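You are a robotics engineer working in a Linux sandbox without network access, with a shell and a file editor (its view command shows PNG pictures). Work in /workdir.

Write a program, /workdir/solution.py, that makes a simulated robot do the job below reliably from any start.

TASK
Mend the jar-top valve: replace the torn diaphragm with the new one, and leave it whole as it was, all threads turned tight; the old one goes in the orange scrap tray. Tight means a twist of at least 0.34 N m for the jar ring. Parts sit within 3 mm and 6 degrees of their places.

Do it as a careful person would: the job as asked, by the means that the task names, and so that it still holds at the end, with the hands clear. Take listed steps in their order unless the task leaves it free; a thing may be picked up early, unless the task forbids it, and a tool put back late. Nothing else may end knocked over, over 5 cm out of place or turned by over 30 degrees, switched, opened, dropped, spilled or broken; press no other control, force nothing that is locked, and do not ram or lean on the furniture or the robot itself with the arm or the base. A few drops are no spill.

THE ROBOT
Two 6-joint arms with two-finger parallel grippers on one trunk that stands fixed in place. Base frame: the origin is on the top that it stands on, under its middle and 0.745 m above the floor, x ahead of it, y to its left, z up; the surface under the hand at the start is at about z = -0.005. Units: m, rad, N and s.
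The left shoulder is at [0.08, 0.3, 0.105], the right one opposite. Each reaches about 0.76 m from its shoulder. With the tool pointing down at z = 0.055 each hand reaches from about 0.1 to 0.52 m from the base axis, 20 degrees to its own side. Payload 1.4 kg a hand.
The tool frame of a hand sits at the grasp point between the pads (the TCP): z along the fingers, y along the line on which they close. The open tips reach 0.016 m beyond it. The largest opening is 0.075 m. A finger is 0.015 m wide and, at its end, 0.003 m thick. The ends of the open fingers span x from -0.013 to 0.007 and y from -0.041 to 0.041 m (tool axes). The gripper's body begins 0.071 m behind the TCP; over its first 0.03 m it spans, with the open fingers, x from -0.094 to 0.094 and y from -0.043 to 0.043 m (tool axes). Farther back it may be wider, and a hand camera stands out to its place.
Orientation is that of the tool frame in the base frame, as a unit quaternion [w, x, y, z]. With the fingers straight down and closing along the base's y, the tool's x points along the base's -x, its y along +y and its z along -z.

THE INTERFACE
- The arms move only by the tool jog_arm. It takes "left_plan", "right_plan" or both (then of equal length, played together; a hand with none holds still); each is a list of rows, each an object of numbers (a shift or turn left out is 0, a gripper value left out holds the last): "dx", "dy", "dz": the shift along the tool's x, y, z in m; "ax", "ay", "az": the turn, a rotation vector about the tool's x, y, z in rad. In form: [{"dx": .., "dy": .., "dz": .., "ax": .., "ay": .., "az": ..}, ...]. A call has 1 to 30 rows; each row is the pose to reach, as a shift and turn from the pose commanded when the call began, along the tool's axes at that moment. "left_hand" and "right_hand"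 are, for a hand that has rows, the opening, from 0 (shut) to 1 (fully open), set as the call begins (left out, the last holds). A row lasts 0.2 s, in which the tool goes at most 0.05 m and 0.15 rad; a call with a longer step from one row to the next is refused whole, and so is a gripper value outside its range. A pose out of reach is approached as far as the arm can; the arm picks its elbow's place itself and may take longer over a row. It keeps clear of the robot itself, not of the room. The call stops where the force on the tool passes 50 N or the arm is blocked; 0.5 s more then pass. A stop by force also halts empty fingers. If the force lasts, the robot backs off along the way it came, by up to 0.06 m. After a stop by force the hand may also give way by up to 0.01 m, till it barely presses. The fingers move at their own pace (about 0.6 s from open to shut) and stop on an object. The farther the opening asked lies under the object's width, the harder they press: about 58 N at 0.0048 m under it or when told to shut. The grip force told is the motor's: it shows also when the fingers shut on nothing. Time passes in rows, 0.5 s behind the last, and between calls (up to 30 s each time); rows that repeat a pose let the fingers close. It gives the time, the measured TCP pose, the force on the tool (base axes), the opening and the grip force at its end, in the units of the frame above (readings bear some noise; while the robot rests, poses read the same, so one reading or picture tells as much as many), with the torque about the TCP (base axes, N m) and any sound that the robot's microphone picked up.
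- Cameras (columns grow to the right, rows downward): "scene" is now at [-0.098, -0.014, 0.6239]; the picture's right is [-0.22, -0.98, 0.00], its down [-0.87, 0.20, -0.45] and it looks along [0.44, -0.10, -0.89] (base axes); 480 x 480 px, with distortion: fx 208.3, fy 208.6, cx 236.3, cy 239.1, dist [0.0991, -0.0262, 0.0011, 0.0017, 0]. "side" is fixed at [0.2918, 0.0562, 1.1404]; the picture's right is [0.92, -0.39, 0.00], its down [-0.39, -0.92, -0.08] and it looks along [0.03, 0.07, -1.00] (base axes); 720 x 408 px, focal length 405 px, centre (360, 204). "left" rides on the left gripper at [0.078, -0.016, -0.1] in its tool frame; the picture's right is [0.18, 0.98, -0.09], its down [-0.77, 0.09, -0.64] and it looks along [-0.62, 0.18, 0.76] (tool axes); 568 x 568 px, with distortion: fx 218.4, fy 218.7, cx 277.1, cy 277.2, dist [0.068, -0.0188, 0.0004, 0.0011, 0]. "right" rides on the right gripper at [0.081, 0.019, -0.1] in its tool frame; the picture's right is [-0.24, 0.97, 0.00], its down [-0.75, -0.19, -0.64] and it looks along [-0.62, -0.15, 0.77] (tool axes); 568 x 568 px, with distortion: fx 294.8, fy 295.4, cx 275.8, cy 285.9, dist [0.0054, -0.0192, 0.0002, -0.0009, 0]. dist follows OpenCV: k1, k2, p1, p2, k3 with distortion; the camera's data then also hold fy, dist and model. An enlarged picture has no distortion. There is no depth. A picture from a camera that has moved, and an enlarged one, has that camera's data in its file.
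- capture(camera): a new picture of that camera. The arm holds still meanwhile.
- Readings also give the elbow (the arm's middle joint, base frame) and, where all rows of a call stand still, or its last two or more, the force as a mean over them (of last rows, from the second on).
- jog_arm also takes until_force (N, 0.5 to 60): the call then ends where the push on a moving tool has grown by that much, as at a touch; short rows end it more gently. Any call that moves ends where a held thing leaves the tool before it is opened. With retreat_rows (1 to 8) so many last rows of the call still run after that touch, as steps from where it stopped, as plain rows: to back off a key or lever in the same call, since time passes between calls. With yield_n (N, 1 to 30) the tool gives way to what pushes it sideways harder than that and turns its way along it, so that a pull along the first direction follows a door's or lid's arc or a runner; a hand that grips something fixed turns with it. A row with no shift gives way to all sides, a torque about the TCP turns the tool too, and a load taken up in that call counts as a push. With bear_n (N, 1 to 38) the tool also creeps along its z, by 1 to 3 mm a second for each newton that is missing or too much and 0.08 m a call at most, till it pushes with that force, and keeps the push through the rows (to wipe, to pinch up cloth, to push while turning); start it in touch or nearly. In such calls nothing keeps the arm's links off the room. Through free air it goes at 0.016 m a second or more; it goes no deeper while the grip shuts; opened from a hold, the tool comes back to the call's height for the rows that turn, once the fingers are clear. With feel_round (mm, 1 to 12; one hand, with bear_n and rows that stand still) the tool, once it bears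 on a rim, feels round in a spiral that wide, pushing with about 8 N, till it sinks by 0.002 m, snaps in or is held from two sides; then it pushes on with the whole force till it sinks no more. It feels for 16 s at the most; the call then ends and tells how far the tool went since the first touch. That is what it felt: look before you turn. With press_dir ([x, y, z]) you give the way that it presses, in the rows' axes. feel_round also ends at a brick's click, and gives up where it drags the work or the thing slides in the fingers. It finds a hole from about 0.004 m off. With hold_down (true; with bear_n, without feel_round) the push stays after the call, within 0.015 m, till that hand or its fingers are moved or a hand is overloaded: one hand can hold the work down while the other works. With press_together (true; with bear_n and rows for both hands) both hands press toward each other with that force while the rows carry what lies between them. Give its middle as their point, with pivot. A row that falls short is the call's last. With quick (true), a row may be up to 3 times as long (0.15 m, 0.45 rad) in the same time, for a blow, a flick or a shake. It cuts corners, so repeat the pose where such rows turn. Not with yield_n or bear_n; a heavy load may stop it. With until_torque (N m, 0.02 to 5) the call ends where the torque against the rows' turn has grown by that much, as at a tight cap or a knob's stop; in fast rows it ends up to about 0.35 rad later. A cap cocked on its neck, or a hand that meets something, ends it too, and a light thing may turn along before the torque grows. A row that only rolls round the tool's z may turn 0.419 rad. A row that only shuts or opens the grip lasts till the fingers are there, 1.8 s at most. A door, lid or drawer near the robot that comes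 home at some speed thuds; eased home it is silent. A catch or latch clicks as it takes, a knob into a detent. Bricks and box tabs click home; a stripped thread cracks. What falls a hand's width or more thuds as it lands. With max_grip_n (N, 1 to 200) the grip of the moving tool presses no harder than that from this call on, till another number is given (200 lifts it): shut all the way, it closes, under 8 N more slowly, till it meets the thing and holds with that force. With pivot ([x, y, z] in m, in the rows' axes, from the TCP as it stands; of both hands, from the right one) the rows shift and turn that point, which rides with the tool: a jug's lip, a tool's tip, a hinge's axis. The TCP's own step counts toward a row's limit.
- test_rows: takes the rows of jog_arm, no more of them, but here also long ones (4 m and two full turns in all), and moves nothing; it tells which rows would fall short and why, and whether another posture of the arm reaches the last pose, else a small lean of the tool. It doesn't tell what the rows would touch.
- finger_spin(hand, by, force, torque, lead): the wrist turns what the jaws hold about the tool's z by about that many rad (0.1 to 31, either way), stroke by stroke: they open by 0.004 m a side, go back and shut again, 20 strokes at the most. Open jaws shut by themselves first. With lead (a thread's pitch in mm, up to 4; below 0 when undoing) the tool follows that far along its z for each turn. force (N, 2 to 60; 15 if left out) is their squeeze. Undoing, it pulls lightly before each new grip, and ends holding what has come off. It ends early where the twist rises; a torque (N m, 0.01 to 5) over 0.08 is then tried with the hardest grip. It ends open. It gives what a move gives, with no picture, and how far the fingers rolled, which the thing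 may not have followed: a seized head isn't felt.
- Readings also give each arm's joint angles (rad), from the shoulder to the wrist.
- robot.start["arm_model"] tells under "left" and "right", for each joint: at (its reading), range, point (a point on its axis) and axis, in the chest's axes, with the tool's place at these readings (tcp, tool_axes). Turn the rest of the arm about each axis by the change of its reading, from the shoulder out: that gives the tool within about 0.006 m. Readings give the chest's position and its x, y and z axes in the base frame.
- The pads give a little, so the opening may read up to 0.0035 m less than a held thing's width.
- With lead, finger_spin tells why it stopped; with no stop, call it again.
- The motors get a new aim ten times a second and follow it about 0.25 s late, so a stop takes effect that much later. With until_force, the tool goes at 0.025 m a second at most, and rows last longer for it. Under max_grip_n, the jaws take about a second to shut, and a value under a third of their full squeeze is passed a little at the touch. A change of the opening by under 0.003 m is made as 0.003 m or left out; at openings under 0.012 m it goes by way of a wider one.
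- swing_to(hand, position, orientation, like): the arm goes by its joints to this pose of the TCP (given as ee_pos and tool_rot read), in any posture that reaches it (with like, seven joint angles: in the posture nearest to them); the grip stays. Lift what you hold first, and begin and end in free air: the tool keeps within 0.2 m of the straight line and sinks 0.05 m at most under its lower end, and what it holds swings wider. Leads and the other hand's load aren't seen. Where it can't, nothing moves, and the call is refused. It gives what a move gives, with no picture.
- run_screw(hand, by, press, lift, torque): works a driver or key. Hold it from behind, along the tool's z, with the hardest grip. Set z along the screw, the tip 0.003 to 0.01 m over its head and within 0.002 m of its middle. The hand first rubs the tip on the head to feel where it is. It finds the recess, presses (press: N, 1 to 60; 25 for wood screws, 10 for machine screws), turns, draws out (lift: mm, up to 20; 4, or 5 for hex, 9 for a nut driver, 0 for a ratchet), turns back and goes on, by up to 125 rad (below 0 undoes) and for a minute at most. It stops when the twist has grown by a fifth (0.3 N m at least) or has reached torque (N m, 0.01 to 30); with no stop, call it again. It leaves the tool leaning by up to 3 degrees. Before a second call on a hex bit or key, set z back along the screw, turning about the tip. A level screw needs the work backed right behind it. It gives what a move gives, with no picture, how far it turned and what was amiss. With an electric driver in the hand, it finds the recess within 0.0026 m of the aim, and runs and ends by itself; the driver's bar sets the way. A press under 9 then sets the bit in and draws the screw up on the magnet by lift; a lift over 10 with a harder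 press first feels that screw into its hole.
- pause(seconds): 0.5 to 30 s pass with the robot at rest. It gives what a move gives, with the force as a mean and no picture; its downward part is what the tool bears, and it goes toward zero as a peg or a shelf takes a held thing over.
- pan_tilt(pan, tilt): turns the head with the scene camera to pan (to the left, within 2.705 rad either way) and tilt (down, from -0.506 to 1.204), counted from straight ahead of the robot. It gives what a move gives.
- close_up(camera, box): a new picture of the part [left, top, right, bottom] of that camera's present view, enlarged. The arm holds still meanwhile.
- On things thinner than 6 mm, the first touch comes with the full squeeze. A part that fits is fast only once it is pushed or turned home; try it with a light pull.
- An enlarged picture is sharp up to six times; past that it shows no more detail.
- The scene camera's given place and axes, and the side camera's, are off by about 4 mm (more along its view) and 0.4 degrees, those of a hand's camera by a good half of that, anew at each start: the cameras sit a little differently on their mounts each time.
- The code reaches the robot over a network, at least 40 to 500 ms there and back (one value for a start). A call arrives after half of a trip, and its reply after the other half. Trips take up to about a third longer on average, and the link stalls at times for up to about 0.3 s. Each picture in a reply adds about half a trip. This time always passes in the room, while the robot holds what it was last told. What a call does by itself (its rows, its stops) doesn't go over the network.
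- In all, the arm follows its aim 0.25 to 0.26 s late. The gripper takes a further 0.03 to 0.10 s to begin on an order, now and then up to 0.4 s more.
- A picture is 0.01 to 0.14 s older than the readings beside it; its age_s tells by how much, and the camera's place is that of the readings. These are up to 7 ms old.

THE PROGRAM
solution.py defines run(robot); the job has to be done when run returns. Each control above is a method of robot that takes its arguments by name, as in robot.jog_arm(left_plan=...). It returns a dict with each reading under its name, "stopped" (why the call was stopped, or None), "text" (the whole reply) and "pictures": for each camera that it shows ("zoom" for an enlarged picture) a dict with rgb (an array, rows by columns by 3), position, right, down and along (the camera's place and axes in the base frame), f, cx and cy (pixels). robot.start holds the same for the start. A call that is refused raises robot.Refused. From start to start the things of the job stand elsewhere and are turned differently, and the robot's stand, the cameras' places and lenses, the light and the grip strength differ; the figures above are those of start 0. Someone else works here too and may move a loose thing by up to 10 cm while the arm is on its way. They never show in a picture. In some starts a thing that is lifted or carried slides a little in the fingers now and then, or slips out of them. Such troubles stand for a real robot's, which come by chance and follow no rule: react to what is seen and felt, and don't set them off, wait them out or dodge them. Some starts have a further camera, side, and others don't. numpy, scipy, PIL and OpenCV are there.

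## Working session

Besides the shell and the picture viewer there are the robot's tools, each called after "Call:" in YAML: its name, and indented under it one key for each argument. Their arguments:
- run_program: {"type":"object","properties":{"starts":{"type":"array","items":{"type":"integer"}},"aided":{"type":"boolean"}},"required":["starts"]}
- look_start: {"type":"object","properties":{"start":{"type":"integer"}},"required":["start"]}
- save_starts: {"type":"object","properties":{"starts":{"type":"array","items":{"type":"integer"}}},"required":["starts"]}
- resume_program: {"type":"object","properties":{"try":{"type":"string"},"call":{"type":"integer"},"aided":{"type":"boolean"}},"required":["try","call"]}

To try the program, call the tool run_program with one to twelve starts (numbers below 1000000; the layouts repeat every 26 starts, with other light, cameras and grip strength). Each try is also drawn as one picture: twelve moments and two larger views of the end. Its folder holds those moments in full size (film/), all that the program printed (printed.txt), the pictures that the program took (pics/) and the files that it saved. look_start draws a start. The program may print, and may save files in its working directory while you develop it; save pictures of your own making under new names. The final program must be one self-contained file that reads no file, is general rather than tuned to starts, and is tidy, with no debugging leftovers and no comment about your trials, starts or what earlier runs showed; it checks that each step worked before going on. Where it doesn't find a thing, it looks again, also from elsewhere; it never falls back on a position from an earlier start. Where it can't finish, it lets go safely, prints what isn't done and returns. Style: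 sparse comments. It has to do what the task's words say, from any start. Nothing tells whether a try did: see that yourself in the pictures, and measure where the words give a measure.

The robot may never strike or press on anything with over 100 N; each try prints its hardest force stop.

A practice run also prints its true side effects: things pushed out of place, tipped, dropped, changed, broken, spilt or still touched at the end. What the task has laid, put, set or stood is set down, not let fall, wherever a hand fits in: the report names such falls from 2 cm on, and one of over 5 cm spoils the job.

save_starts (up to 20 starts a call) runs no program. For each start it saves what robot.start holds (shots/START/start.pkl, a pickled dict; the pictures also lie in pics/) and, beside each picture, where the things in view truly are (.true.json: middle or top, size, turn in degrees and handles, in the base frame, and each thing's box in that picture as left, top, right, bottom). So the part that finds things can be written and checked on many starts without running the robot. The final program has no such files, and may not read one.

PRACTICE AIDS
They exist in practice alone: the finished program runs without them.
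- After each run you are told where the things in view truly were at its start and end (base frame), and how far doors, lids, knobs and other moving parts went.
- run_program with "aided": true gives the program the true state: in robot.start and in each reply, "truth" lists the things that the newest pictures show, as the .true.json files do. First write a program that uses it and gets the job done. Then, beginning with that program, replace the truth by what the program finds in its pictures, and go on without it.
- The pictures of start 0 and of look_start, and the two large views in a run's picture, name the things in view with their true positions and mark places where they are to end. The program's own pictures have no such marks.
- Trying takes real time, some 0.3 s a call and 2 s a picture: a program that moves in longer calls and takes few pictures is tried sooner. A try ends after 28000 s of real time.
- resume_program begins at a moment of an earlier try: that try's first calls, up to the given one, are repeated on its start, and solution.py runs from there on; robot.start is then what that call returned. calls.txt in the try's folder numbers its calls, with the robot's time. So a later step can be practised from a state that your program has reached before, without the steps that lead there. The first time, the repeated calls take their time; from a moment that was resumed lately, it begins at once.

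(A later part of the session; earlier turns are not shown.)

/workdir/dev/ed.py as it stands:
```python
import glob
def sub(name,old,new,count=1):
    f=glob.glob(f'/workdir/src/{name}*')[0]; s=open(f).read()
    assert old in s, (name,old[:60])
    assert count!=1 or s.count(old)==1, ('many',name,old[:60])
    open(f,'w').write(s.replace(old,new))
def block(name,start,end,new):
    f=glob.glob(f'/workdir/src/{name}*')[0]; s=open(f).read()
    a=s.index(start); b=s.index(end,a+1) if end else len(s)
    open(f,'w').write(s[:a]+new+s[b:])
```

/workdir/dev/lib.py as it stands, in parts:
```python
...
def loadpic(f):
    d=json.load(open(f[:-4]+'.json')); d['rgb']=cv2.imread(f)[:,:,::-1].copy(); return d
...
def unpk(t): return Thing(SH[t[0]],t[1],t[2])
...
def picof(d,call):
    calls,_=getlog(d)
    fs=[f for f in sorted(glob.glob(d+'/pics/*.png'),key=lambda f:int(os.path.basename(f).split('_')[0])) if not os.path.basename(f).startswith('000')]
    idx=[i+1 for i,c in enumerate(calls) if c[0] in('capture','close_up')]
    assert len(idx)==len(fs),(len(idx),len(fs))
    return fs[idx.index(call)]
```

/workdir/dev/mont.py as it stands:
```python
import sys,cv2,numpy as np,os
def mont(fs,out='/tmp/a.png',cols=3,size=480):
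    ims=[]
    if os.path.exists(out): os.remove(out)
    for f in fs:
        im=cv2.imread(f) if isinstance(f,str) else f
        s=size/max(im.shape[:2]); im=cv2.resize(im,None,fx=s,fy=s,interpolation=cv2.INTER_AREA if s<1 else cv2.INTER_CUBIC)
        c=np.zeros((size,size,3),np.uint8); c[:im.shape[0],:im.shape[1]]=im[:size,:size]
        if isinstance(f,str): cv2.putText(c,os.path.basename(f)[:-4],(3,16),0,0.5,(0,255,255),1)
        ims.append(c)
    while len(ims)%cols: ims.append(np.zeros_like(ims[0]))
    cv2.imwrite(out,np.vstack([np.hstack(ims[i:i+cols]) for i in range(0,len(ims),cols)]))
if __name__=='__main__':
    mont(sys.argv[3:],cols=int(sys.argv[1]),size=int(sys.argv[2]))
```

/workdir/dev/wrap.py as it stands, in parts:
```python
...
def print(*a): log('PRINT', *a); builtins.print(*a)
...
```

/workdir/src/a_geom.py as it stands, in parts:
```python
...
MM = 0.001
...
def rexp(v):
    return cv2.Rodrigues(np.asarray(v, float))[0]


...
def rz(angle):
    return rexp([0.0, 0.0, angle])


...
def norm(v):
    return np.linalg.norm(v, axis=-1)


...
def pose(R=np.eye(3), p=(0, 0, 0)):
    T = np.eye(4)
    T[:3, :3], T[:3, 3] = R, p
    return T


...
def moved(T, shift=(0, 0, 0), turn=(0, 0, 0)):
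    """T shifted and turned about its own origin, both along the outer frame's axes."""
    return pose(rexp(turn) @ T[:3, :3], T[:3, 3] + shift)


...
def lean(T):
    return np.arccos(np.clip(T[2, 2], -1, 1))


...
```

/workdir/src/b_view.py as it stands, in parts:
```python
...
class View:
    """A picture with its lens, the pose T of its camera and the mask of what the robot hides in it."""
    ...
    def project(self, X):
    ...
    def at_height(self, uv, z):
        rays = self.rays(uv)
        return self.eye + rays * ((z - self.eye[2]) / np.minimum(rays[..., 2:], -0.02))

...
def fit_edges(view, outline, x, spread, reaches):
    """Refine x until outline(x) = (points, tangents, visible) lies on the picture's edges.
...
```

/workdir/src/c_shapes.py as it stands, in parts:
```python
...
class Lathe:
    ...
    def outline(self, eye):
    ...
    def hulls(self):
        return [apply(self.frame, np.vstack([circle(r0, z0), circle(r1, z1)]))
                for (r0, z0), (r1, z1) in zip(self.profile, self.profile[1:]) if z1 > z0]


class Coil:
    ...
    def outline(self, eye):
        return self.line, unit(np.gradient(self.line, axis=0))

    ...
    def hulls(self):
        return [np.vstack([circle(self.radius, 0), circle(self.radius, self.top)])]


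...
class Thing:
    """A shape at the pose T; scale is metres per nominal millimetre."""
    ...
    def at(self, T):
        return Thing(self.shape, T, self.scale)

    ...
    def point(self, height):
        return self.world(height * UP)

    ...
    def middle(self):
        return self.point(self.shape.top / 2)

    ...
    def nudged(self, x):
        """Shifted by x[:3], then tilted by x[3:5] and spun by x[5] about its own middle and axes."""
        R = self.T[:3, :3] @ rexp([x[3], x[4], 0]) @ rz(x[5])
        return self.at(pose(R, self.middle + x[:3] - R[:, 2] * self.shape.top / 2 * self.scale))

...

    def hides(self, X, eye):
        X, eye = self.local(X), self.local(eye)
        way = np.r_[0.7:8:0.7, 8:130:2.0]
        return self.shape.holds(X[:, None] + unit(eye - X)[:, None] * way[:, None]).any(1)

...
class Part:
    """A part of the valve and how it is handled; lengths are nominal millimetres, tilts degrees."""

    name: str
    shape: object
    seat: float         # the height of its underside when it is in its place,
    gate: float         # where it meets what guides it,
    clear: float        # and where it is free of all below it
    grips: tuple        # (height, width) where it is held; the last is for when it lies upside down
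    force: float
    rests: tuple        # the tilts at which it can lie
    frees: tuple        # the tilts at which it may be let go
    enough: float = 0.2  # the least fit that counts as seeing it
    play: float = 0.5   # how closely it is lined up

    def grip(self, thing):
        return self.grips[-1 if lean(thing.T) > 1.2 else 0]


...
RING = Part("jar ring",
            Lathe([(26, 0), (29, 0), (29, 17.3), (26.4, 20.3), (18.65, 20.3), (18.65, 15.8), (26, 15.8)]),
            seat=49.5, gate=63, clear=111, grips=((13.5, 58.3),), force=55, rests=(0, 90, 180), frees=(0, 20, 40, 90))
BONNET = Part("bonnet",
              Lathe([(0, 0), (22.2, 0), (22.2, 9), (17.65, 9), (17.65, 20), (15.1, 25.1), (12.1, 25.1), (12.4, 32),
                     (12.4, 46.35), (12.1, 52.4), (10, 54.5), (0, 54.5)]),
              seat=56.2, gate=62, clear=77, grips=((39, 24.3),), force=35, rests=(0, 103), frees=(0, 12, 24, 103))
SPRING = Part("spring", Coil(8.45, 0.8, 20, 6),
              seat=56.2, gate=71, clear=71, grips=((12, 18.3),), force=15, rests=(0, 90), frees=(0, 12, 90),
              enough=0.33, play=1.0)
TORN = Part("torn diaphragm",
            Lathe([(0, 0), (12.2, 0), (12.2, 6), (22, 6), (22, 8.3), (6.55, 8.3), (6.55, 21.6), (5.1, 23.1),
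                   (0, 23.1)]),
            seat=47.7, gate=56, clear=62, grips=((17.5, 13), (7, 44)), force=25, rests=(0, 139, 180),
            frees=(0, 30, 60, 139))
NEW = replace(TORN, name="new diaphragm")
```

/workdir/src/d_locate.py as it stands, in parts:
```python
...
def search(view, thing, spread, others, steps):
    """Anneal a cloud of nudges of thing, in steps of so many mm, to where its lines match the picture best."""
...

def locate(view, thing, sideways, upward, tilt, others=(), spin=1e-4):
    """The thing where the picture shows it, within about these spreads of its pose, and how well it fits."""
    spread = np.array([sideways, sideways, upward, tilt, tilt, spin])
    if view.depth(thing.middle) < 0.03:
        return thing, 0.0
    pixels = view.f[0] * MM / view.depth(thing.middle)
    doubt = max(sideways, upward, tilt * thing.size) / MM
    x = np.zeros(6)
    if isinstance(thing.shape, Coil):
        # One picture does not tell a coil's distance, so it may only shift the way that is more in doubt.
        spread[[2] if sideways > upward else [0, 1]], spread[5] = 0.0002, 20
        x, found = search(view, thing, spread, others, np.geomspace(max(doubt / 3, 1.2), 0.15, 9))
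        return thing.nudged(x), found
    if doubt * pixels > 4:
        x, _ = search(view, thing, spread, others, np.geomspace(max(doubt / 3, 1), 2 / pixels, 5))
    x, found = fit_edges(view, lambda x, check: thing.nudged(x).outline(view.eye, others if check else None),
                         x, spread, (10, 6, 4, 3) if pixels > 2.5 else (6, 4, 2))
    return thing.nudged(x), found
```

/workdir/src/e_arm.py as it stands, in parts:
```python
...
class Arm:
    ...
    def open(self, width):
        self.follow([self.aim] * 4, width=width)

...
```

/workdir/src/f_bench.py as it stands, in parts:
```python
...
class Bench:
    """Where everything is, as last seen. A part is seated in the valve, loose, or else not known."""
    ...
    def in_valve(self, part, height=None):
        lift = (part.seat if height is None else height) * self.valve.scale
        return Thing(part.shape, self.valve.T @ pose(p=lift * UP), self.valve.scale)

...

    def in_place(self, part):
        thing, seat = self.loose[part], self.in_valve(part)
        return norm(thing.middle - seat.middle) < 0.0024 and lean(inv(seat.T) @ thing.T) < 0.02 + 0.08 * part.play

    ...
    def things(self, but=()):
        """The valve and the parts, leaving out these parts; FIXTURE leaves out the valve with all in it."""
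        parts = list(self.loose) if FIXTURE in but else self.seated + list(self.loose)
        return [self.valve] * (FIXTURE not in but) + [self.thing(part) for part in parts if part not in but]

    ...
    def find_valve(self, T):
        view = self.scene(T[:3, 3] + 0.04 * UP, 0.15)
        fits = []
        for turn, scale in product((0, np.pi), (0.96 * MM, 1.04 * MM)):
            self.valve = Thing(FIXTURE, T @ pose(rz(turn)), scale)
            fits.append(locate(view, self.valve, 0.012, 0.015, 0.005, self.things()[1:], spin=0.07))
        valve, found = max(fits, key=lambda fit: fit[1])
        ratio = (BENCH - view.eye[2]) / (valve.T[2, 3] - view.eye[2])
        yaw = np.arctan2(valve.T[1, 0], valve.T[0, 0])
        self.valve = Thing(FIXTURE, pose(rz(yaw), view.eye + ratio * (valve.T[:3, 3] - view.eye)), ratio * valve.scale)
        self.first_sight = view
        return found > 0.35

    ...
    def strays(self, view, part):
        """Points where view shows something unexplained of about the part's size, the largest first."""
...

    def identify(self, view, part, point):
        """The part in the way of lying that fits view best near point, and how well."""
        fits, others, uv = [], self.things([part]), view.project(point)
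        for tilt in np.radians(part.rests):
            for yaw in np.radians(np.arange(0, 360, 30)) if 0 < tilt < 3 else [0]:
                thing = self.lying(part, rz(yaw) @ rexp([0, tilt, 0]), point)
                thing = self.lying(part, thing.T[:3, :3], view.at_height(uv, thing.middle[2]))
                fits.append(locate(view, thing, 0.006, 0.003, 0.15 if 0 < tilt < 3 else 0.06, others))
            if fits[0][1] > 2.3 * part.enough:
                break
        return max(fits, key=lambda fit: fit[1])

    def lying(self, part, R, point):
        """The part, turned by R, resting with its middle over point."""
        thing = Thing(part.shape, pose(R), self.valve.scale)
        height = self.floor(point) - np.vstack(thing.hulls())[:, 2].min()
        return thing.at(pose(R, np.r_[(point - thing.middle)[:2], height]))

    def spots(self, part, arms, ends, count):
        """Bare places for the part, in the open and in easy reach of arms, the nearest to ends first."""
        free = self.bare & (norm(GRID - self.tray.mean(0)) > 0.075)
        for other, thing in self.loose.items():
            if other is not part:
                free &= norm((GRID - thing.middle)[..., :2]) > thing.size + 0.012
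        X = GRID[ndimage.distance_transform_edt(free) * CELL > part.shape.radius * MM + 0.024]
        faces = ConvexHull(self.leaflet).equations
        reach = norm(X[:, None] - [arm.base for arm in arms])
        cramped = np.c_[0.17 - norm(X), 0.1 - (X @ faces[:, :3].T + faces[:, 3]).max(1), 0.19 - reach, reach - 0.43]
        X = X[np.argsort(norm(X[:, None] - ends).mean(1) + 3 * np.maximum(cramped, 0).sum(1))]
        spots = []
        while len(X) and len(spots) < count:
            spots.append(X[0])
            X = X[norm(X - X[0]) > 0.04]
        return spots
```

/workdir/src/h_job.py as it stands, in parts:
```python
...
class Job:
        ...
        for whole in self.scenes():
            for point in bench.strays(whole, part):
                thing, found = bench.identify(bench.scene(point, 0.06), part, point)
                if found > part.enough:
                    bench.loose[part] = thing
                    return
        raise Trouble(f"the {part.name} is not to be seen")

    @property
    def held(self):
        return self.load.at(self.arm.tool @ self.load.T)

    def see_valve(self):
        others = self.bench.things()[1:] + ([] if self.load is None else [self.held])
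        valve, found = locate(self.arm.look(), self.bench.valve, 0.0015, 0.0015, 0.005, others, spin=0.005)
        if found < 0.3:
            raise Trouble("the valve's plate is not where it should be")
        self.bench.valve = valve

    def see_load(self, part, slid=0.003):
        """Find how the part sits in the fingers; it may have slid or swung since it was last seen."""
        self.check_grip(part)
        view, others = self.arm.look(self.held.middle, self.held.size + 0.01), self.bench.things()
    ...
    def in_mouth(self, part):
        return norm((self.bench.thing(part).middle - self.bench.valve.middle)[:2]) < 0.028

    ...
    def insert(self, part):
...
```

Call:
run_program:
  starts: [12,13,14,15,16,17,18,19,20,21,22,23]
  aided: true

```text
start 12: the program ran to its end; ended at 540 s after 233 calls; force stops 0; side effects: none; picture: runs/022_start12/film.png
truly, at the start (base frame, m): new diaphragm middle [0.331, -0.036, 0.011], turned 74.0 degrees; valve bonnet middle [0.338, 0.191, 0.078], turned -103.0 degrees; jar ring middle [0.338, 0.191, 0.057], turned -103.0 degrees; orange scrap tray top [0.208, 0.106, 0.003], turned -158.0 degrees; scrap tray middle [0.208, 0.106, 0.014], turned -158.0 degrees; leaflet middle [0.624, 0.056, 0.139], turned -95.0 degrees
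truly, at the end (base frame, m): new diaphragm middle [0.334, 0.194, 0.061], turned -31.0 degrees; valve spring middle [0.433, 0.014, 0.008], turned -128.0 degrees; valve bonnet middle [0.124, 0.239, 0.016], turned -29.0 degrees; jar ring middle [0.382, 0.073, 0.009], turned -173.0 degrees; torn diaphragm middle [0.268, 0.163, 0.013], turned -70.0 degrees; orange scrap tray top [0.207, 0.106, 0.003], turned -158.0 degrees; scrap tray middle [0.207, 0.106, 0.014], turned -158.0 degrees

start 13: the program ran to its end; ended at 555 s after 265 calls; force stops 0; side effects: none; picture: runs/022_start13/film.png
truly, at the start (base frame, m): new diaphragm middle [0.243, -0.093, 0.003], turned 30.0 degrees; valve bonnet middle [0.256, 0.09, 0.075], turned -105.0 degrees; jar ring middle [0.256, 0.09, 0.053], turned -64.0 degrees; orange scrap tray top [0.194, -0.218, -0.005], turned -100.0 degrees; scrap tray middle [0.194, -0.218, 0.005], turned -100.0 degrees; leaflet middle [0.56, 0.053, 0.123], turned -114.0 degrees
truly, at the end (base frame, m): new diaphragm middle [0.257, 0.08, 0.056], turned 58.0 degrees; valve spring middle [0.199, 0.16, 0.001], turned -105.0 degrees; valve bonnet middle [0.407, 0.144, 0.009], turned -103.0 degrees; jar ring middle [0.139, 0.109, 0.001], turned -43.0 degrees; torn diaphragm middle [0.21, -0.194, 0.007], turned -160.0 degrees; orange scrap tray top [0.194, -0.218, -0.005], turned -100.0 degrees; scrap tray middle [0.194, -0.218, 0.005], turned -100.0 degrees; leaflet middle [0.56, 0.053, 0.123], turned -114.0 degrees

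start 14: the program ran to its end; ended at 561 s after 311 calls; force stops 0; side effects: vr torn was dropped, not set down; picture: runs/022_start14/film.png
truly, at the start (base frame, m): new diaphragm middle [0.283, -0.348, 0.007], turned -148.0 degrees; valve bonnet middle [0.302, 0.137, 0.08], turned -85.0 degrees; jar ring middle [0.302, 0.137, 0.057], turned -85.0 degrees; orange scrap tray top [0.346, -0.161, -0.002], turned -81.0 degrees; scrap tray middle [0.346, -0.161, 0.008], turned -81.0 degrees; leaflet middle [0.495, 0.27, 0.12], turned -76.0 degrees
truly, at the end (base frame, m): new diaphragm middle [0.329, -0.24, 0.01], turned -123.0 degrees; valve spring middle [0.193, 0.039, 0.005], turned -74.0 degrees; valve bonnet middle [0.373, 0.175, 0.012], turned -73.0 degrees; jar ring middle [0.168, 0.114, 0.005], turned 23.0 degrees; torn diaphragm middle [0.219, 0.049, 0.009], turned -64.0 degrees; orange scrap tray top [0.346, -0.159, -0.002], turned -82.0 degrees; scrap tray middle [0.346, -0.159, 0.008], turned -82.0 degrees; leaflet middle [0.496, 0.271, 0.12], turned -76.0 degrees

start 15: the program ran to its end; ended at 566 s after 287 calls; force stops 0; side effects: none; picture: runs/022_start15/film.png
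truly, at the start (base frame, m): new diaphragm middle [0.122, 0.024, 0.003], turned -70.0 degrees; valve bonnet middle [0.225, 0.186, 0.073], turned -80.0 degrees; jar ring middle [0.225, 0.186, 0.053], turned 150.0 degrees; orange scrap tray top [0.294, -0.131, -0.004], turned -85.0 degrees; leaflet middle [0.499, 0.285, 0.135], turned -68.0 degrees; scrap tray middle [0.294, -0.131, 0.007], turned -85.0 degrees
truly, at the end (base frame, m): new diaphragm middle [0.178, 0.085, 0.006], turned -144.0 degrees; valve spring middle [0.12, 0.117, 0.002], turned -79.0 degrees; valve bonnet middle [0.437, 0.099, 0.009], turned -166.0 degrees; jar ring middle [0.29, 0.045, 0.002], turned 76.0 degrees; torn diaphragm middle [0.223, 0.043, 0.003], turned -114.0 degrees; orange scrap tray top [0.294, -0.131, -0.004], turned -85.0 degrees; leaflet middle [0.499, 0.285, 0.135], turned -68.0 degrees; scrap tray middle [0.294, -0.131, 0.007], turned -85.0 degrees

start 16: the program ran to its end; ended at 578 s after 264 calls; force stops 0; side effects: none; picture: runs/022_start16/film.png
truly, at the start (base frame, m): new diaphragm middle [0.152, 0.178, 0.006], turned 0.0 degrees; valve bonnet middle [0.287, 0.086, 0.077], turned -89.0 degrees; jar ring middle [0.287, 0.086, 0.054], turned -89.0 degrees; orange scrap tray top [0.314, -0.205, -0.002], turned -93.0 degrees; leaflet middle [0.509, 0.182, 0.124], turned -92.0 degrees; scrap tray middle [0.314, -0.205, 0.009], turned -93.0 degrees
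truly, at the end (base frame, m): new diaphragm middle [0.216, 0.169, 0.008], turned 42.0 degrees; valve spring middle [0.007, 0.058, 0.003], turned 66.0 degrees; valve bonnet middle [0.322, -0.065, 0.012], turned 156.0 degrees; jar ring middle [0.18, 0.031, 0.004], turned 6.0 degrees; torn diaphragm middle [0.32, 0.006, 0.016], turned -99.0 degrees; orange scrap tray top [0.314, -0.205, -0.002], turned -93.0 degrees; scrap tray middle [0.314, -0.205, 0.009], turned -93.0 degrees; leaflet middle [0.509, 0.182, 0.124], turned -92.0 degrees

start 17: the program ran to its end; ended at 589 s after 324 calls; force stops 0; side effects: none; picture: runs/022_start17/film.png
truly, at the start (base frame, m): new diaphragm middle [0.383, 0.154, 0.001], turned 101.0 degrees; valve bonnet middle [0.272, 0.117, 0.068], turned -95.0 degrees; jar ring middle [0.272, 0.117, 0.048], turned 26.0 degrees; orange scrap tray top [0.264, -0.177, -0.006], turned -92.0 degrees; scrap tray middle [0.264, -0.177, 0.005], turned -92.0 degrees; leaflet middle [0.559, 0.102, 0.132], turned -97.0 degrees
truly, at the end (base frame, m): new diaphragm middle [0.352, 0.078, 0.001], turned -43.0 degrees; valve spring middle [0.278, -0.011, 0.0], turned -92.0 degrees; valve bonnet middle [0.048, -0.046, 0.006], turned 146.0 degrees; jar ring middle [0.196, 0.097, 0.0], turned -123.0 degrees; torn diaphragm middle [0.266, -0.177, 0.005], turned 156.0 degrees; orange scrap tray top [0.264, -0.177, -0.006], turned -92.0 degrees; scrap tray middle [0.264, -0.177, 0.005], turned -92.0 degrees; leaflet middle [0.559, 0.102, 0.132], turned -97.0 degrees

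start 18: the program ran to its end; ended at 735 s after 333 calls; force stops 0; side effects: none; picture: runs/022_start18/film.png
truly, at the start (base frame, m): new diaphragm middle [0.298, 0.216, 0.011], turned 91.0 degrees; valve bonnet middle [0.281, 0.008, 0.085], turned -77.0 degrees; jar ring middle [0.281, 0.008, 0.062], turned -77.0 degrees; orange scrap tray top [0.37, -0.273, 0.002], turned -62.0 degrees; scrap tray middle [0.37, -0.273, 0.013], turned -62.0 degrees; leaflet middle [0.538, 0.187, 0.131], turned -74.0 degrees
truly, at the end (base frame, m): new diaphragm middle [0.366, 0.091, 0.013], turned 164.0 degrees; valve spring middle [0.358, 0.069, 0.009], turned -66.0 degrees; valve bonnet middle [0.184, 0.011, 0.027], turned -74.0 degrees; jar ring middle [0.161, -0.085, 0.009], turned -109.0 degrees; torn diaphragm middle [0.362, -0.16, 0.011], turned -103.0 degrees; orange scrap tray top [0.37, -0.273, 0.002], turned -62.0 degrees; scrap tray middle [0.37, -0.273, 0.013], turned -62.0 degrees; leaflet middle [0.538, 0.187, 0.131], turned -74.0 degrees

start 19: the program ran to its end; ended at 602 s after 320 calls; force stops 0; side effects: none; picture: runs/022_start19/film.png
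truly, at the start (base frame, m): new diaphragm middle [0.234, -0.043, 0.006], turned 108.0 degrees; valve bonnet middle [0.279, 0.183, 0.081], turned -79.0 degrees; jar ring middle [0.279, 0.183, 0.057], turned -79.0 degrees; orange scrap tray top [0.353, -0.144, -0.003], turned -92.0 degrees; scrap tray middle [0.353, -0.144, 0.008], turned -92.0 degrees; leaflet middle [0.587, 0.176, 0.121], turned -59.0 degrees
truly, at the end (base frame, m): new diaphragm middle [0.252, 0.049, 0.009], turned 71.0 degrees; valve spring middle [0.381, 0.142, 0.003], turned -114.0 degrees; valve bonnet middle [0.217, -0.033, 0.012], turned 179.0 degrees; jar ring middle [0.153, 0.127, 0.004], turned -42.0 degrees; torn diaphragm middle [0.353, -0.145, 0.01], turned -128.0 degrees; orange scrap tray top [0.353, -0.144, -0.003], turned -92.0 degrees; scrap tray middle [0.353, -0.144, 0.008], turned -92.0 degrees; leaflet middle [0.587, 0.176, 0.121], turned -59.0 degrees

start 20: the program ran to its end; ended at 472 s after 222 calls; force stops 0; side effects: none; picture: runs/022_start20/film.png
truly, at the start (base frame, m): new diaphragm middle [0.192, -0.139, 0.003], turned 70.0 degrees; valve bonnet middle [0.299, 0.295, 0.07], turned -89.0 degrees; jar ring middle [0.299, 0.295, 0.049], turned -24.0 degrees; orange scrap tray top [0.36, 0.089, -0.005], turned -88.0 degrees; scrap tray middle [0.36, 0.089, 0.005], turned -88.0 degrees; leaflet middle [0.635, 0.373, 0.123], turned -81.0 degrees
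truly, at the end (base frame, m): new diaphragm middle [0.341, 0.162, 0.006], turned 147.0 degrees; valve spring middle [0.37, 0.368, 0.001], turned -85.0 degrees; valve bonnet middle [0.236, 0.338, 0.017], turned 145.0 degrees; jar ring middle [0.387, 0.266, 0.001], turned -59.0 degrees; torn diaphragm middle [0.397, 0.214, 0.005], turned -49.0 degrees; orange scrap tray top [0.36, 0.089, -0.005], turned -88.0 degrees; scrap tray middle [0.36, 0.089, 0.005], turned -88.0 degrees; leaflet middle [0.635, 0.373, 0.123], turned -81.0 degrees

start 21: the program ran to its end; ended at 691 s after 308 calls; force stops 0; side effects: none; picture: runs/022_start21/film.png
truly, at the start (base frame, m): new diaphragm middle [0.129, 0.001, 0.005], turned 57.0 degrees; valve bonnet middle [0.337, 0.046, 0.081], turned -94.0 degrees; jar ring middle [0.337, 0.046, 0.057], turned -94.0 degrees; orange scrap tray top [0.223, -0.165, -0.004], turned -106.0 degrees; scrap tray middle [0.223, -0.165, 0.007], turned -106.0 degrees; leaflet middle [0.552, -0.033, 0.124], turned -109.0 degrees
truly, at the end (base frame, m): new diaphragm middle [0.282, 0.017, 0.01], turned 49.0 degrees; valve spring middle [0.215, 0.017, 0.003], turned -89.0 degrees; valve bonnet middle [0.25, 0.093, 0.022], turned -95.0 degrees; jar ring middle [0.407, -0.067, 0.005], turned 126.0 degrees; torn diaphragm middle [0.283, -0.082, 0.008], turned 64.0 degrees; orange scrap tray top [0.223, -0.165, -0.004], turned -106.0 degrees; scrap tray middle [0.223, -0.165, 0.007], turned -106.0 degrees

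start 22: the program ran to its end; ended at 595 s after 254 calls; force stops 0; side effects: none; picture: runs/022_start22/film.png
truly, at the start (base frame, m): new diaphragm middle [0.094, 0.05, 0.011], turned -14.0 degrees; valve bonnet middle [0.288, 0.191, 0.084], turned -87.0 degrees; jar ring middle [0.288, 0.191, 0.061], turned -87.0 degrees; orange scrap tray top [0.328, -0.122, 0.003], turned -83.0 degrees; leaflet middle [0.535, 0.251, 0.136], turned -76.0 degrees; scrap tray middle [0.328, -0.122, 0.013], turned -83.0 degrees
truly, at the end (base frame, m): new diaphragm middle [0.236, 0.127, 0.023], turned 5.0 degrees; valve spring middle [0.193, 0.016, 0.009], turned 112.0 degrees; valve bonnet middle [0.208, 0.134, 0.027], turned -30.0 degrees; jar ring middle [0.154, 0.126, 0.009], turned -147.0 degrees; torn diaphragm middle [0.38, 0.11, 0.013], turned -33.0 degrees; orange scrap tray top [0.328, -0.122, 0.003], turned -83.0 degrees; scrap tray middle [0.328, -0.122, 0.013], turned -83.0 degrees; leaflet middle [0.535, 0.251, 0.136], turned -76.0 degrees

start 23: the program ran to its end; ended at 470 s after 258 calls; force stops 0; side effects: none; picture: runs/022_start23/film.png
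truly, at the start (base frame, m): new diaphragm middle [0.192, 0.084, 0.003], turned 59.0 degrees; valve bonnet middle [0.275, 0.281, 0.069], turned -79.0 degrees; jar ring middle [0.275, 0.281, 0.048], turned -79.0 degrees; orange scrap tray top [0.342, -0.034, -0.005], turned -81.0 degrees; leaflet middle [0.553, 0.323, 0.121], turned -91.0 degrees; scrap tray middle [0.342, -0.034, 0.006], turned -81.0 degrees
truly, at the end (base frame, m): new diaphragm middle [0.276, 0.271, 0.054], turned 127.0 degrees; valve spring middle [0.355, 0.385, 0.0], turned -97.0 degrees; valve bonnet middle [0.151, 0.182, 0.008], turned -79.0 degrees; jar ring middle [0.313, 0.158, 0.001], turned -70.0 degrees; torn diaphragm middle [0.343, -0.036, 0.006], turned -115.0 degrees; orange scrap tray top [0.342, -0.034, -0.005], turned -81.0 degrees; leaflet middle [0.553, 0.323, 0.121], turned -91.0 degrees; scrap tray middle [0.342, -0.034, 0.006], turned -81.0 degrees
```

```bash
cd /workdir; grep -H "LANDED" runs/022_*/out.txt | sed 's/runs.022_start//; s/.out.txt:\[[0-9]*\] LANDED//' | sort -k2,2 -s | cut -c1-100; grep -H "TROUBLE\|CRASH\|!!" runs/022_*/out.txt | grep -v "thud" | cut -c1-200
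```

```text
12 bonnet local [   3.8 -233.3   17.3] tilt 103 flew 187
13 bonnet local [-89.9 131.5  17.6] tilt 103 flew 61
14 bonnet local [-30.5  71.8  17.4] tilt 103 flew 140
15 bonnet local [125.4 199.7  16.8] tilt 103 flew 207
16 bonnet local [151.7  33.5  18.3] tilt 103 flew 63
17 bonnet local [ 196.6 -222.6   17.8] tilt 103 flew 161
18 bonnet local [-1.9 -0.7 85.8] tilt 12 flew 36
19 bonnet local [ 178.2 -108.8   17.4] tilt 103 flew 125
20 bonnet local [-46.1 -66.4  27.9] tilt 180 flew 87
21 bonnet local [ 0.  -0.  82.9] tilt 0 flew 37
22 bonnet local [ 51.8 -79.2  27.4] tilt 0 flew 56
23 bonnet local [  78.6 -151.3   17.6] tilt 103 flew 60
12 jar ring local [111.2  74.7   9.7] tilt 0 flew 27
13 jar ring local [  11.5 -117.2   10.2] tilt 0 flew 18
14 jar ring local [ 0.   0.  66.8] tilt 0 flew 33
15 jar ring local [ 0.   0.1 67.9] tilt 0 flew 28
16 jar ring local [  54.2 -107.8   10.1] tilt 180 flew 60
17 jar ring local [ 32.  -77.8  10.9] tilt 0 flew 50
18 jar ring local [ 3.1  1.3 69.6] tilt 17 flew 41
19 jar ring local [-0.   0.  65.5] tilt 0 flew 36
20 jar ring local [31.8 93.1 10.3] tilt 0 flew 17
21 jar ring local [101.3  73.6  10.6] tilt 177 flew 218
22 jar ring local [-1.8  3.1 71.5] tilt 17 flew 58
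23 jar ring local [137.6  14.7   9.8] tilt 0 flew 22
12 new diaphragm local [-2.  -4.7 64.9] tilt 127 flew 8
13 new diaphragm local [ 9.5  3.7 64.5] tilt 39 flew 10
14 new diaphragm local [366.1  -5.5  15.6] tilt 25 flew 65
15 new diaphragm local [ 93.9 -65.7  14.5] tilt 142 flew 74
16 new diaphragm local [-84.  -70.3  13.8] tilt 141 flew 101
17 new diaphragm local [33.8 89.3 11.5] tilt 0 flew 88
18 new diaphragm local [-58.3  97.1  13.6] tilt 139 flew 103
19 new diaphragm local [119.5 -50.4  14.3] tilt 139 flew 102
20 new diaphragm local [141.7  43.1  15.3] tilt 35 flew 65
21 new diaphragm local [ 30.9 -49.7  16.1] tilt 41 flew 62
22 new diaphragm local [ 60.1 -54.   23.5] tilt 46 flew 51
23 new diaphragm local [10.8 -0.8 66.7] tilt 58 flew 10
12 spring local [159.5 142.2   8.2] tilt 90 flew 145
13 spring local [-52.7 -72.5  10.1] tilt 0 flew 5
14 spring local [ 0.9 -1.1 66.8] tilt 0 flew 36
15 spring local [ 0.1  0.1 65.8] tilt 0 flew 40
16 spring local [  24.3 -281.1    8.6] tilt 90 flew 200
17 spring local [ 0.1  0.2 66.5] tilt 0 flew 44
18 spring local [ 1.1 -0.2 64.8] tilt 0 flew 53
19 spring local [57.7 86.9  8.4] tilt 90 flew 38
20 spring local [-76.9  76.   10.2] tilt 0 flew 28
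21 spring local [-0.6  0.2 65.9] tilt 0 flew 65
22 spring local [ 166.4 -101.7    9.6] tilt 180 flew 90
23 spring local [-93.3 105.8   8.2] tilt 90 flew 25
12 torn diaphragm local [ 46.2 -65.5  14. ] tilt 141 flew 41
13 torn diaphragm local [284.4  27.9  15. ] tilt 0 flew 26
14 torn diaphragm local [ 78.  -87.5  14.6] tilt 140 flew 98
15 torn diaphragm local [144.5 -27.6  11.3] tilt 0 flew 38
16 torn diaphragm local [80.6 32.1 22.1] tilt 36 flew 73
17 torn diaphragm local [-0.   1.2 60. ] tilt 0 flew 46
18 torn diaphragm local [173.7  38.3  10.5] tilt 0 flew 72
19 torn diaphragm local [-0.1  0.1 58.8] tilt 0 flew 43
20 torn diaphragm local [ 87.2 103.1  13.9] tilt 141 flew 67
21 torn diaphragm local [123.9 -42.1  14. ] tilt 141 flew 58
22 torn diaphragm local [83.8 86.1 13.4] tilt 141 flew 98
23 torn diaphragm local [-0.1 -0.9 59.1] tilt 0 flew 51
```

```bash
cd /workdir/dev && cat > drops.py <<'E'
from lib import *
PARTS={p.name:p for p in (RING,BONNET,SPRING,TORN,NEW)}
def cases(pat='../runs/022_*'):
    for d in sorted(glob.glob(pat)):
        for c in pickle.load(open(d+'/drops.pkl','rb')):
            b=Bench.__new__(Bench); b.__dict__.update(c['state']); b.valve=unpk(c['valve']); b.seated=[PARTS[n] for n in c['seated']]; b.loose={PARTS[n]:unpk(t) for n,t in c['loose'].items()}
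            def views(kind,d=d,c=c):
                for n,call,T,hid in c['views']:
                    if n==kind:
                        v=View(loadpic(picof(d,call))); v.T=T; v.hidden=np.unpackbits(hid)[:v.width*v.height].reshape(v.height,v.width)>0; yield v
            yield d[-2:],PARTS[c['part']],b,c,views
if __name__=='__main__':
    ims=[]
    for s,p,b,c,views in cases():
        if (s,p.name[:3]) in [('14','bon'),('20','bon'),('16','tor'),('19','spr')]:
            for v in [*views('near'),*list(views('hand'))[-2:]]: ims.append(v.rgb[:,:,::-1].astype(np.uint8))
    for s,p,b,c,views in cases():
        if (s,p.name[:3]) in [('18','bon'),('18','jar'),('12','new'),('13','new'),('23','new'),('22','jar')]:
            ims.append(next(views('mouth')).rgb[:,:,::-1].astype(np.uint8))
    mont(ims,cols=6,size=300)
E
python3 drops.py
```

```text
(no output)
```

View /tmp/a.png

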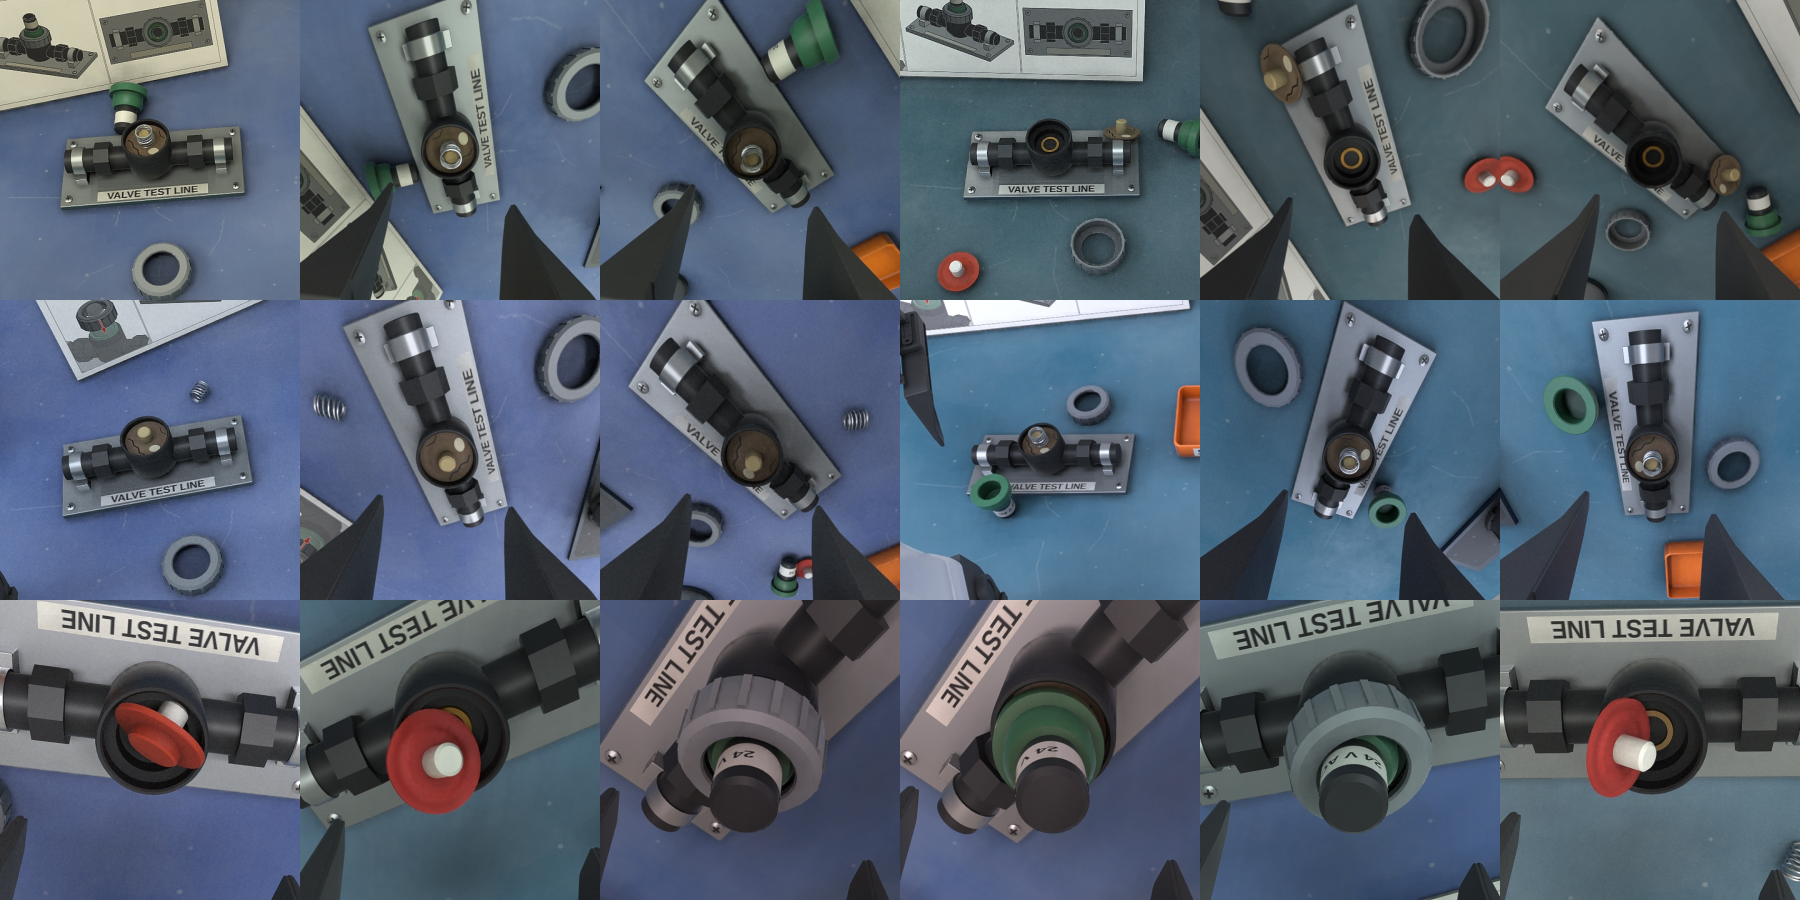

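```bash
cd /workdir && python3 - <<'E'
import sys; sys.path.insert(0,'dev')
from ed import *
block('f','    def identify(self','    def spots(self','''    def identify(self, view, part, point):
        """The part in the way of lying that fits view best near point, and how well."""
        best, others, uv = (None, 0.0), self.things([part]), view.project(point)
        for tilts in (part.rests, range(15, 180, 30)):
            guesses = []
            for tilt in np.radians(tilts):
                for yaw in np.linspace(0, 2 * np.pi, int(1.5 + 11 * np.sin(tilt)), endpoint=False):
                    thing = self.lying(part, rz(yaw) @ rexp([0, tilt, 0]), point)
                    thing = thing.at(moved(thing.T, view.at_height(uv, thing.middle[2]) - thing.middle))
                    guesses.append(locate(view, thing, 0.009, 0.004, 0.15, others, roughly=True))
            for thing, _ in sorted(guesses, key=quality)[-4:]:
                best = max(best, locate(view, thing, 0.002, 0.0018, 0.08, others), key=quality)
            if best[1] > part.enough + 0.3:
                break
        thing, found = best
        if part is SPRING and found and lean(thing.T) > np.pi / 2:
            thing = thing.nudged([0, 0, 0, np.pi, 0, 0])
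        return thing, found

    def lying(self, part, R, point):
        """The part, turned by R, resting with its middle over point."""
        thing = Thing(part.shape, pose(R), self.valve.scale)
        floor = self.in_valve(part, part.rest).T[2, 3] if self.in_mouth(point) else self.floor(point)
        return thing.at(pose(R, np.r_[(point - thing.middle)[:2], floor - thing.heights().min()]))

''')
sub('f','''    def in_place(self, part):
''','''    def in_mouth(self, point):
        return norm((point - self.valve.middle)[:2]) < 0.028

    def in_place(self, part):
''')
sub('c','''    def hides(self, X, eye):
''','''    def heights(self):
        return np.vstack(self.hulls())[:, 2]

    def hides(self, X, eye):
''')
sub('c','''    def grip(self, thing):
        return self.grips[-1 if lean(thing.T) > 1.2 else 0]
''','''    @property
    def rest(self):
        return self.seat + self.thread

    def grip(self, thing):
        return self.grips[-1 if lean(thing.T) > 2.0 else 0]
''')
sub('c','''    play: float = 0.5   # how closely it is lined up
''','''    play: float = 0.5   # how closely it is lined up
    thread: float = 0   # how far it is screwed down from where it comes to rest
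''')
sub('c','''            seat=49.5, gate=63, clear=111, grips=((13.5, 58.3),), force=55, rests=(0, 90, 180), frees=(0, 20, 40, 90))''',
'''            seat=49.5, gate=63, clear=111, grips=((13.5, 58.3),), force=55, rests=(0, 90, 180),
            frees=(0, 20, 40, 90), thread=6.5)''')
sub('c','''grips=((39, 24.3),), force=35, rests=(0, 103), frees=(0, 12, 24, 103))''','''grips=((39, 24.3), (4.5, 44.4)), force=35, rests=(0, 103, 180),
              frees=(0, 12, 24, 103))''')
sub('c','rests=(0, 139, 180),','rests=(0, 36, 140, 180),')
sub('c','frees=(0, 30, 60, 139))','frees=(0, 18, 36, 60, 140))')
sub('d','def locate(view, thing, sideways, upward, tilt, others=(), spin=1e-4):','''def quality(fit):
    return fit[1]


def locate(view, thing, sideways, upward, tilt, others=(), spin=1e-4, roughly=False):''')
sub('d','''    if doubt * pixels > 4:
        x, _ = search(view, thing, spread, others, np.geomspace(max(doubt / 3, 1), 2 / pixels, 5))
    x, found = fit_edges(view, lambda x, check: thing.nudged(x).outline(view.eye, others if check else None),
                         x, spread, (10, 6, 4, 3) if pixels > 2.5 else (6, 4, 2))
''','''    if roughly or doubt * pixels > 4:
        x, found = search(view, thing, spread, others, np.geomspace(max(doubt / 3, 1), 2 / pixels, 5))
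    if not roughly:
        x, found = fit_edges(view, lambda x, check: thing.nudged(x).outline(view.eye, others if check else None),
                             x, spread, (10, 6, 4, 3) if pixels > 2.5 else (6, 4, 2))
''')
sub('f','max(fits, key=lambda fit: fit[1])','max(fits, key=quality)')
E
cat > dev/t_id.py <<'E'
from drops import *
cv2.setNumThreads(1)
rng=np.random.default_rng(0); k=int(sys.argv[1])
for i,(s,p,b,c,views) in enumerate(cases()):
    if i%2!=k: continue
    t=c['true']; t0=time.time()
    def near(kind):
        out=[]
        for v in views(kind):
            P=list(b.strays(v,p)); out.append(f'{min([norm((v.at_height(v.project(x),t[2])-t))/MM for x in P],default=999):.0f}/{len(P)}')
        return ','.join(out)
    if b.in_mouth(t): v=next(views('mouth')); pt=b.in_valve(p,p.rest).middle; st='mouth'
    else: v=next(views('true')); pt=t+rng.normal(size=3)*[.004,.004,0]; st=' '.join(near(x) for x in('whole','near','hand'))
    th,q=b.identify(v,p,pt)
    print(f'{p.name[:4]} {s} q={q:.2f} e={norm(th.middle-t)/MM:.0f} tilt {np.degrees(lean(th.T)):.0f}/{c["tilt"]} {time.time()-t0:.0f}s | {st}',flush=True)
E
cd dev; export OMP_NUM_THREADS=1 OPENBLAS_NUM_THREADS=1; (python3 t_id.py 0 > /tmp/o0 & python3 t_id.py 1 > /tmp/o1; wait); sort /tmp/o0 /tmp/o1
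```

```text
bonn 12 q=0.50 e=3 tilt 102/103 3s | 4/3 114/1 188/1,123/1,999/0
bonn 13 q=0.51 e=3 tilt 104/103 2s | 6/3 6/1 5/1,999/0,404/1
bonn 14 q=0.64 e=4 tilt 102/103 2s | 5/3 6/1 5/1,6/2,6/1
bonn 15 q=0.45 e=3 tilt 103/103 8s | 18/3 12/1 999/0,999/0,378/2
bonn 16 q=0.54 e=6 tilt 103/103 2s | 4/1 7/1 999/0,999/0,9/1
bonn 17 q=0.46 e=5 tilt 104/103 9s | 12/5 999/0 999/0,999/0,42/1
bonn 18 q=0.60 e=2 tilt 12/12 3s | mouth
bonn 19 q=0.55 e=5 tilt 103/103 3s | 22/2 999/0 999/0,999/0,8/2
bonn 20 q=0.59 e=3 tilt 180/180 2s | 6/3 10/2 2/1,4/2,2/2
bonn 21 q=0.58 e=1 tilt 0/0 2s | mouth
bonn 22 q=0.55 e=3 tilt 0/0 2s | 14/3 7/1 7/1,13/1,3/1
bonn 23 q=0.49 e=1 tilt 103/103 8s | 3/3 3/1 999/0,263/1,63/1
jar  12 q=0.50 e=1 tilt 0/0 8s | 127/3 2/3 6/2,20/2,2/1
jar  13 q=0.44 e=8 tilt 1/0 9s | 4/4 2/1 10/1,2/1,1/2
jar  14 q=0.53 e=39 tilt 80/0 2s | mouth
jar  15 q=0.35 e=2 tilt 0/0 9s | mouth
jar  16 q=0.47 e=4 tilt 179/180 8s | 3/6 2/1 4/1,5/1,1/1
jar  17 q=0.46 e=5 tilt 1/0 9s | 4/5 2/1 2/1,2/1,4/2
jar  18 q=0.48 e=45 tilt 95/17 9s | mouth
jar  19 q=0.47 e=39 tilt 99/0 9s | mouth
jar  20 q=0.57 e=2 tilt 1/0 2s | 23/2 2/1 1/1,4/1,3/2
jar  21 q=0.49 e=5 tilt 176/177 8s | 19/8 2/2 4/2,14/1,5/1
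jar  22 q=0.46 e=2 tilt 17/17 8s | mouth
jar  23 q=0.51 e=2 tilt 0/0 2s | 5/3 4/1 2/1,20/2,3/2
new  12 q=0.39 e=5 tilt 127/127 8s | mouth
new  13 q=0.58 e=3 tilt 38/39 2s | mouth
new  14 q=0.61 e=5 tilt 25/25 2s | 1/1 999/0 999/0,999/0,999/0
new  15 q=0.45 e=6 tilt 142/142 8s | 2/1 2/1 2/1,11/1,1/1
new  16 q=0.49 e=8 tilt 141/141 8s | 1/1 1/1 3/1,1/1,4/1
new  17 q=0.65 e=3 tilt 0/0 2s | 1/1 2/1 3/1,1/1,5/1
new  18 q=0.47 e=7 tilt 140/139 7s | 2/1 2/2 1/1,2/1,999/0
new  19 q=0.48 e=4 tilt 140/139 7s | 2/1 4/1 5/1,999/0,3/1
new  20 q=0.61 e=2 tilt 35/35 2s | 1/1 3/1 6/1,999/0,10/1
new  21 q=0.70 e=1 tilt 40/41 2s | 3/1 0/1 2/2,3/2,3/2
new  22 q=0.54 e=9 tilt 46/46 2s | 999/0 0/1 2/1,2/1,2/1
new  23 q=0.57 e=2 tilt 58/58 2s | mouth
spri 12 q=0.42 e=3 tilt 90/90 15s | 3/7 60/1 1/1,177/3,3/1
spri 13 q=0.51 e=3 tilt 4/0 15s | 3/5 3/1 2/1,2/1,2/1
spri 14 q=0.67 e=2 tilt 2/0 4s | mouth
spri 15 q=0.63 e=1 tilt 4/0 15s | mouth
spri 16 q=0.27 e=16 tilt 84/90 16s | 173/6 999/0 999/0,999/0,80/1
spri 17 q=0.67 e=2 tilt 4/0 4s | mouth
spri 18 q=0.69 e=2 tilt 1/0 4s | mouth
spri 19 q=0.51 e=4 tilt 90/90 15s | 3/6 4/1 1/2,3/3,5/3
spri 20 q=0.43 e=2 tilt 18/0 14s | 1/4 2/1 0/1,1/1,4/2
spri 21 q=0.72 e=1 tilt 1/0 3s | mouth
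spri 22 q=0.47 e=5 tilt 24/180 14s | 1/7 4/1 112/1,93/1,1/2
spri 23 q=0.50 e=3 tilt 90/90 14s | 202/2 3/1 2/1,4/2,5/2
torn 12 q=0.53 e=17 tilt 122/141 3s | 104/5 4/3 999/0,17/2,1/1
torn 13 q=0.50 e=6 tilt 1/0 2s | 45/3 999/0 999/0,999/0,262/1
torn 14 q=0.50 e=4 tilt 155/140 7s | 2/4 2/1 2/1,5/2,2/1
torn 15 q=0.53 e=3 tilt 0/0 2s | 3/4 4/1 5/1,999/0,5/1
torn 16 q=0.49 e=7 tilt 36/36 7s | 1/5 999/0 999/0,12/1,16/2
torn 17 q=0.59 e=2 tilt 0/0 2s | mouth
torn 18 q=0.54 e=4 tilt 0/0 2s | 3/5 4/1 5/1,999/0,11/3
torn 19 q=0.57 e=2 tilt 1/0 2s | mouth
torn 20 q=0.39 e=4 tilt 142/141 7s | 5/3 2/1 999/0,13/1,3/2
torn 21 q=0.51 e=5 tilt 148/141 3s | 124/5 999/0 14/1,45/1,9/1
torn 22 q=0.43 e=6 tilt 141/141 7s | 4/4 1/1 3/2,4/2,1/1
torn 23 q=0.59 e=1 tilt 0/0 2s | mouth
```

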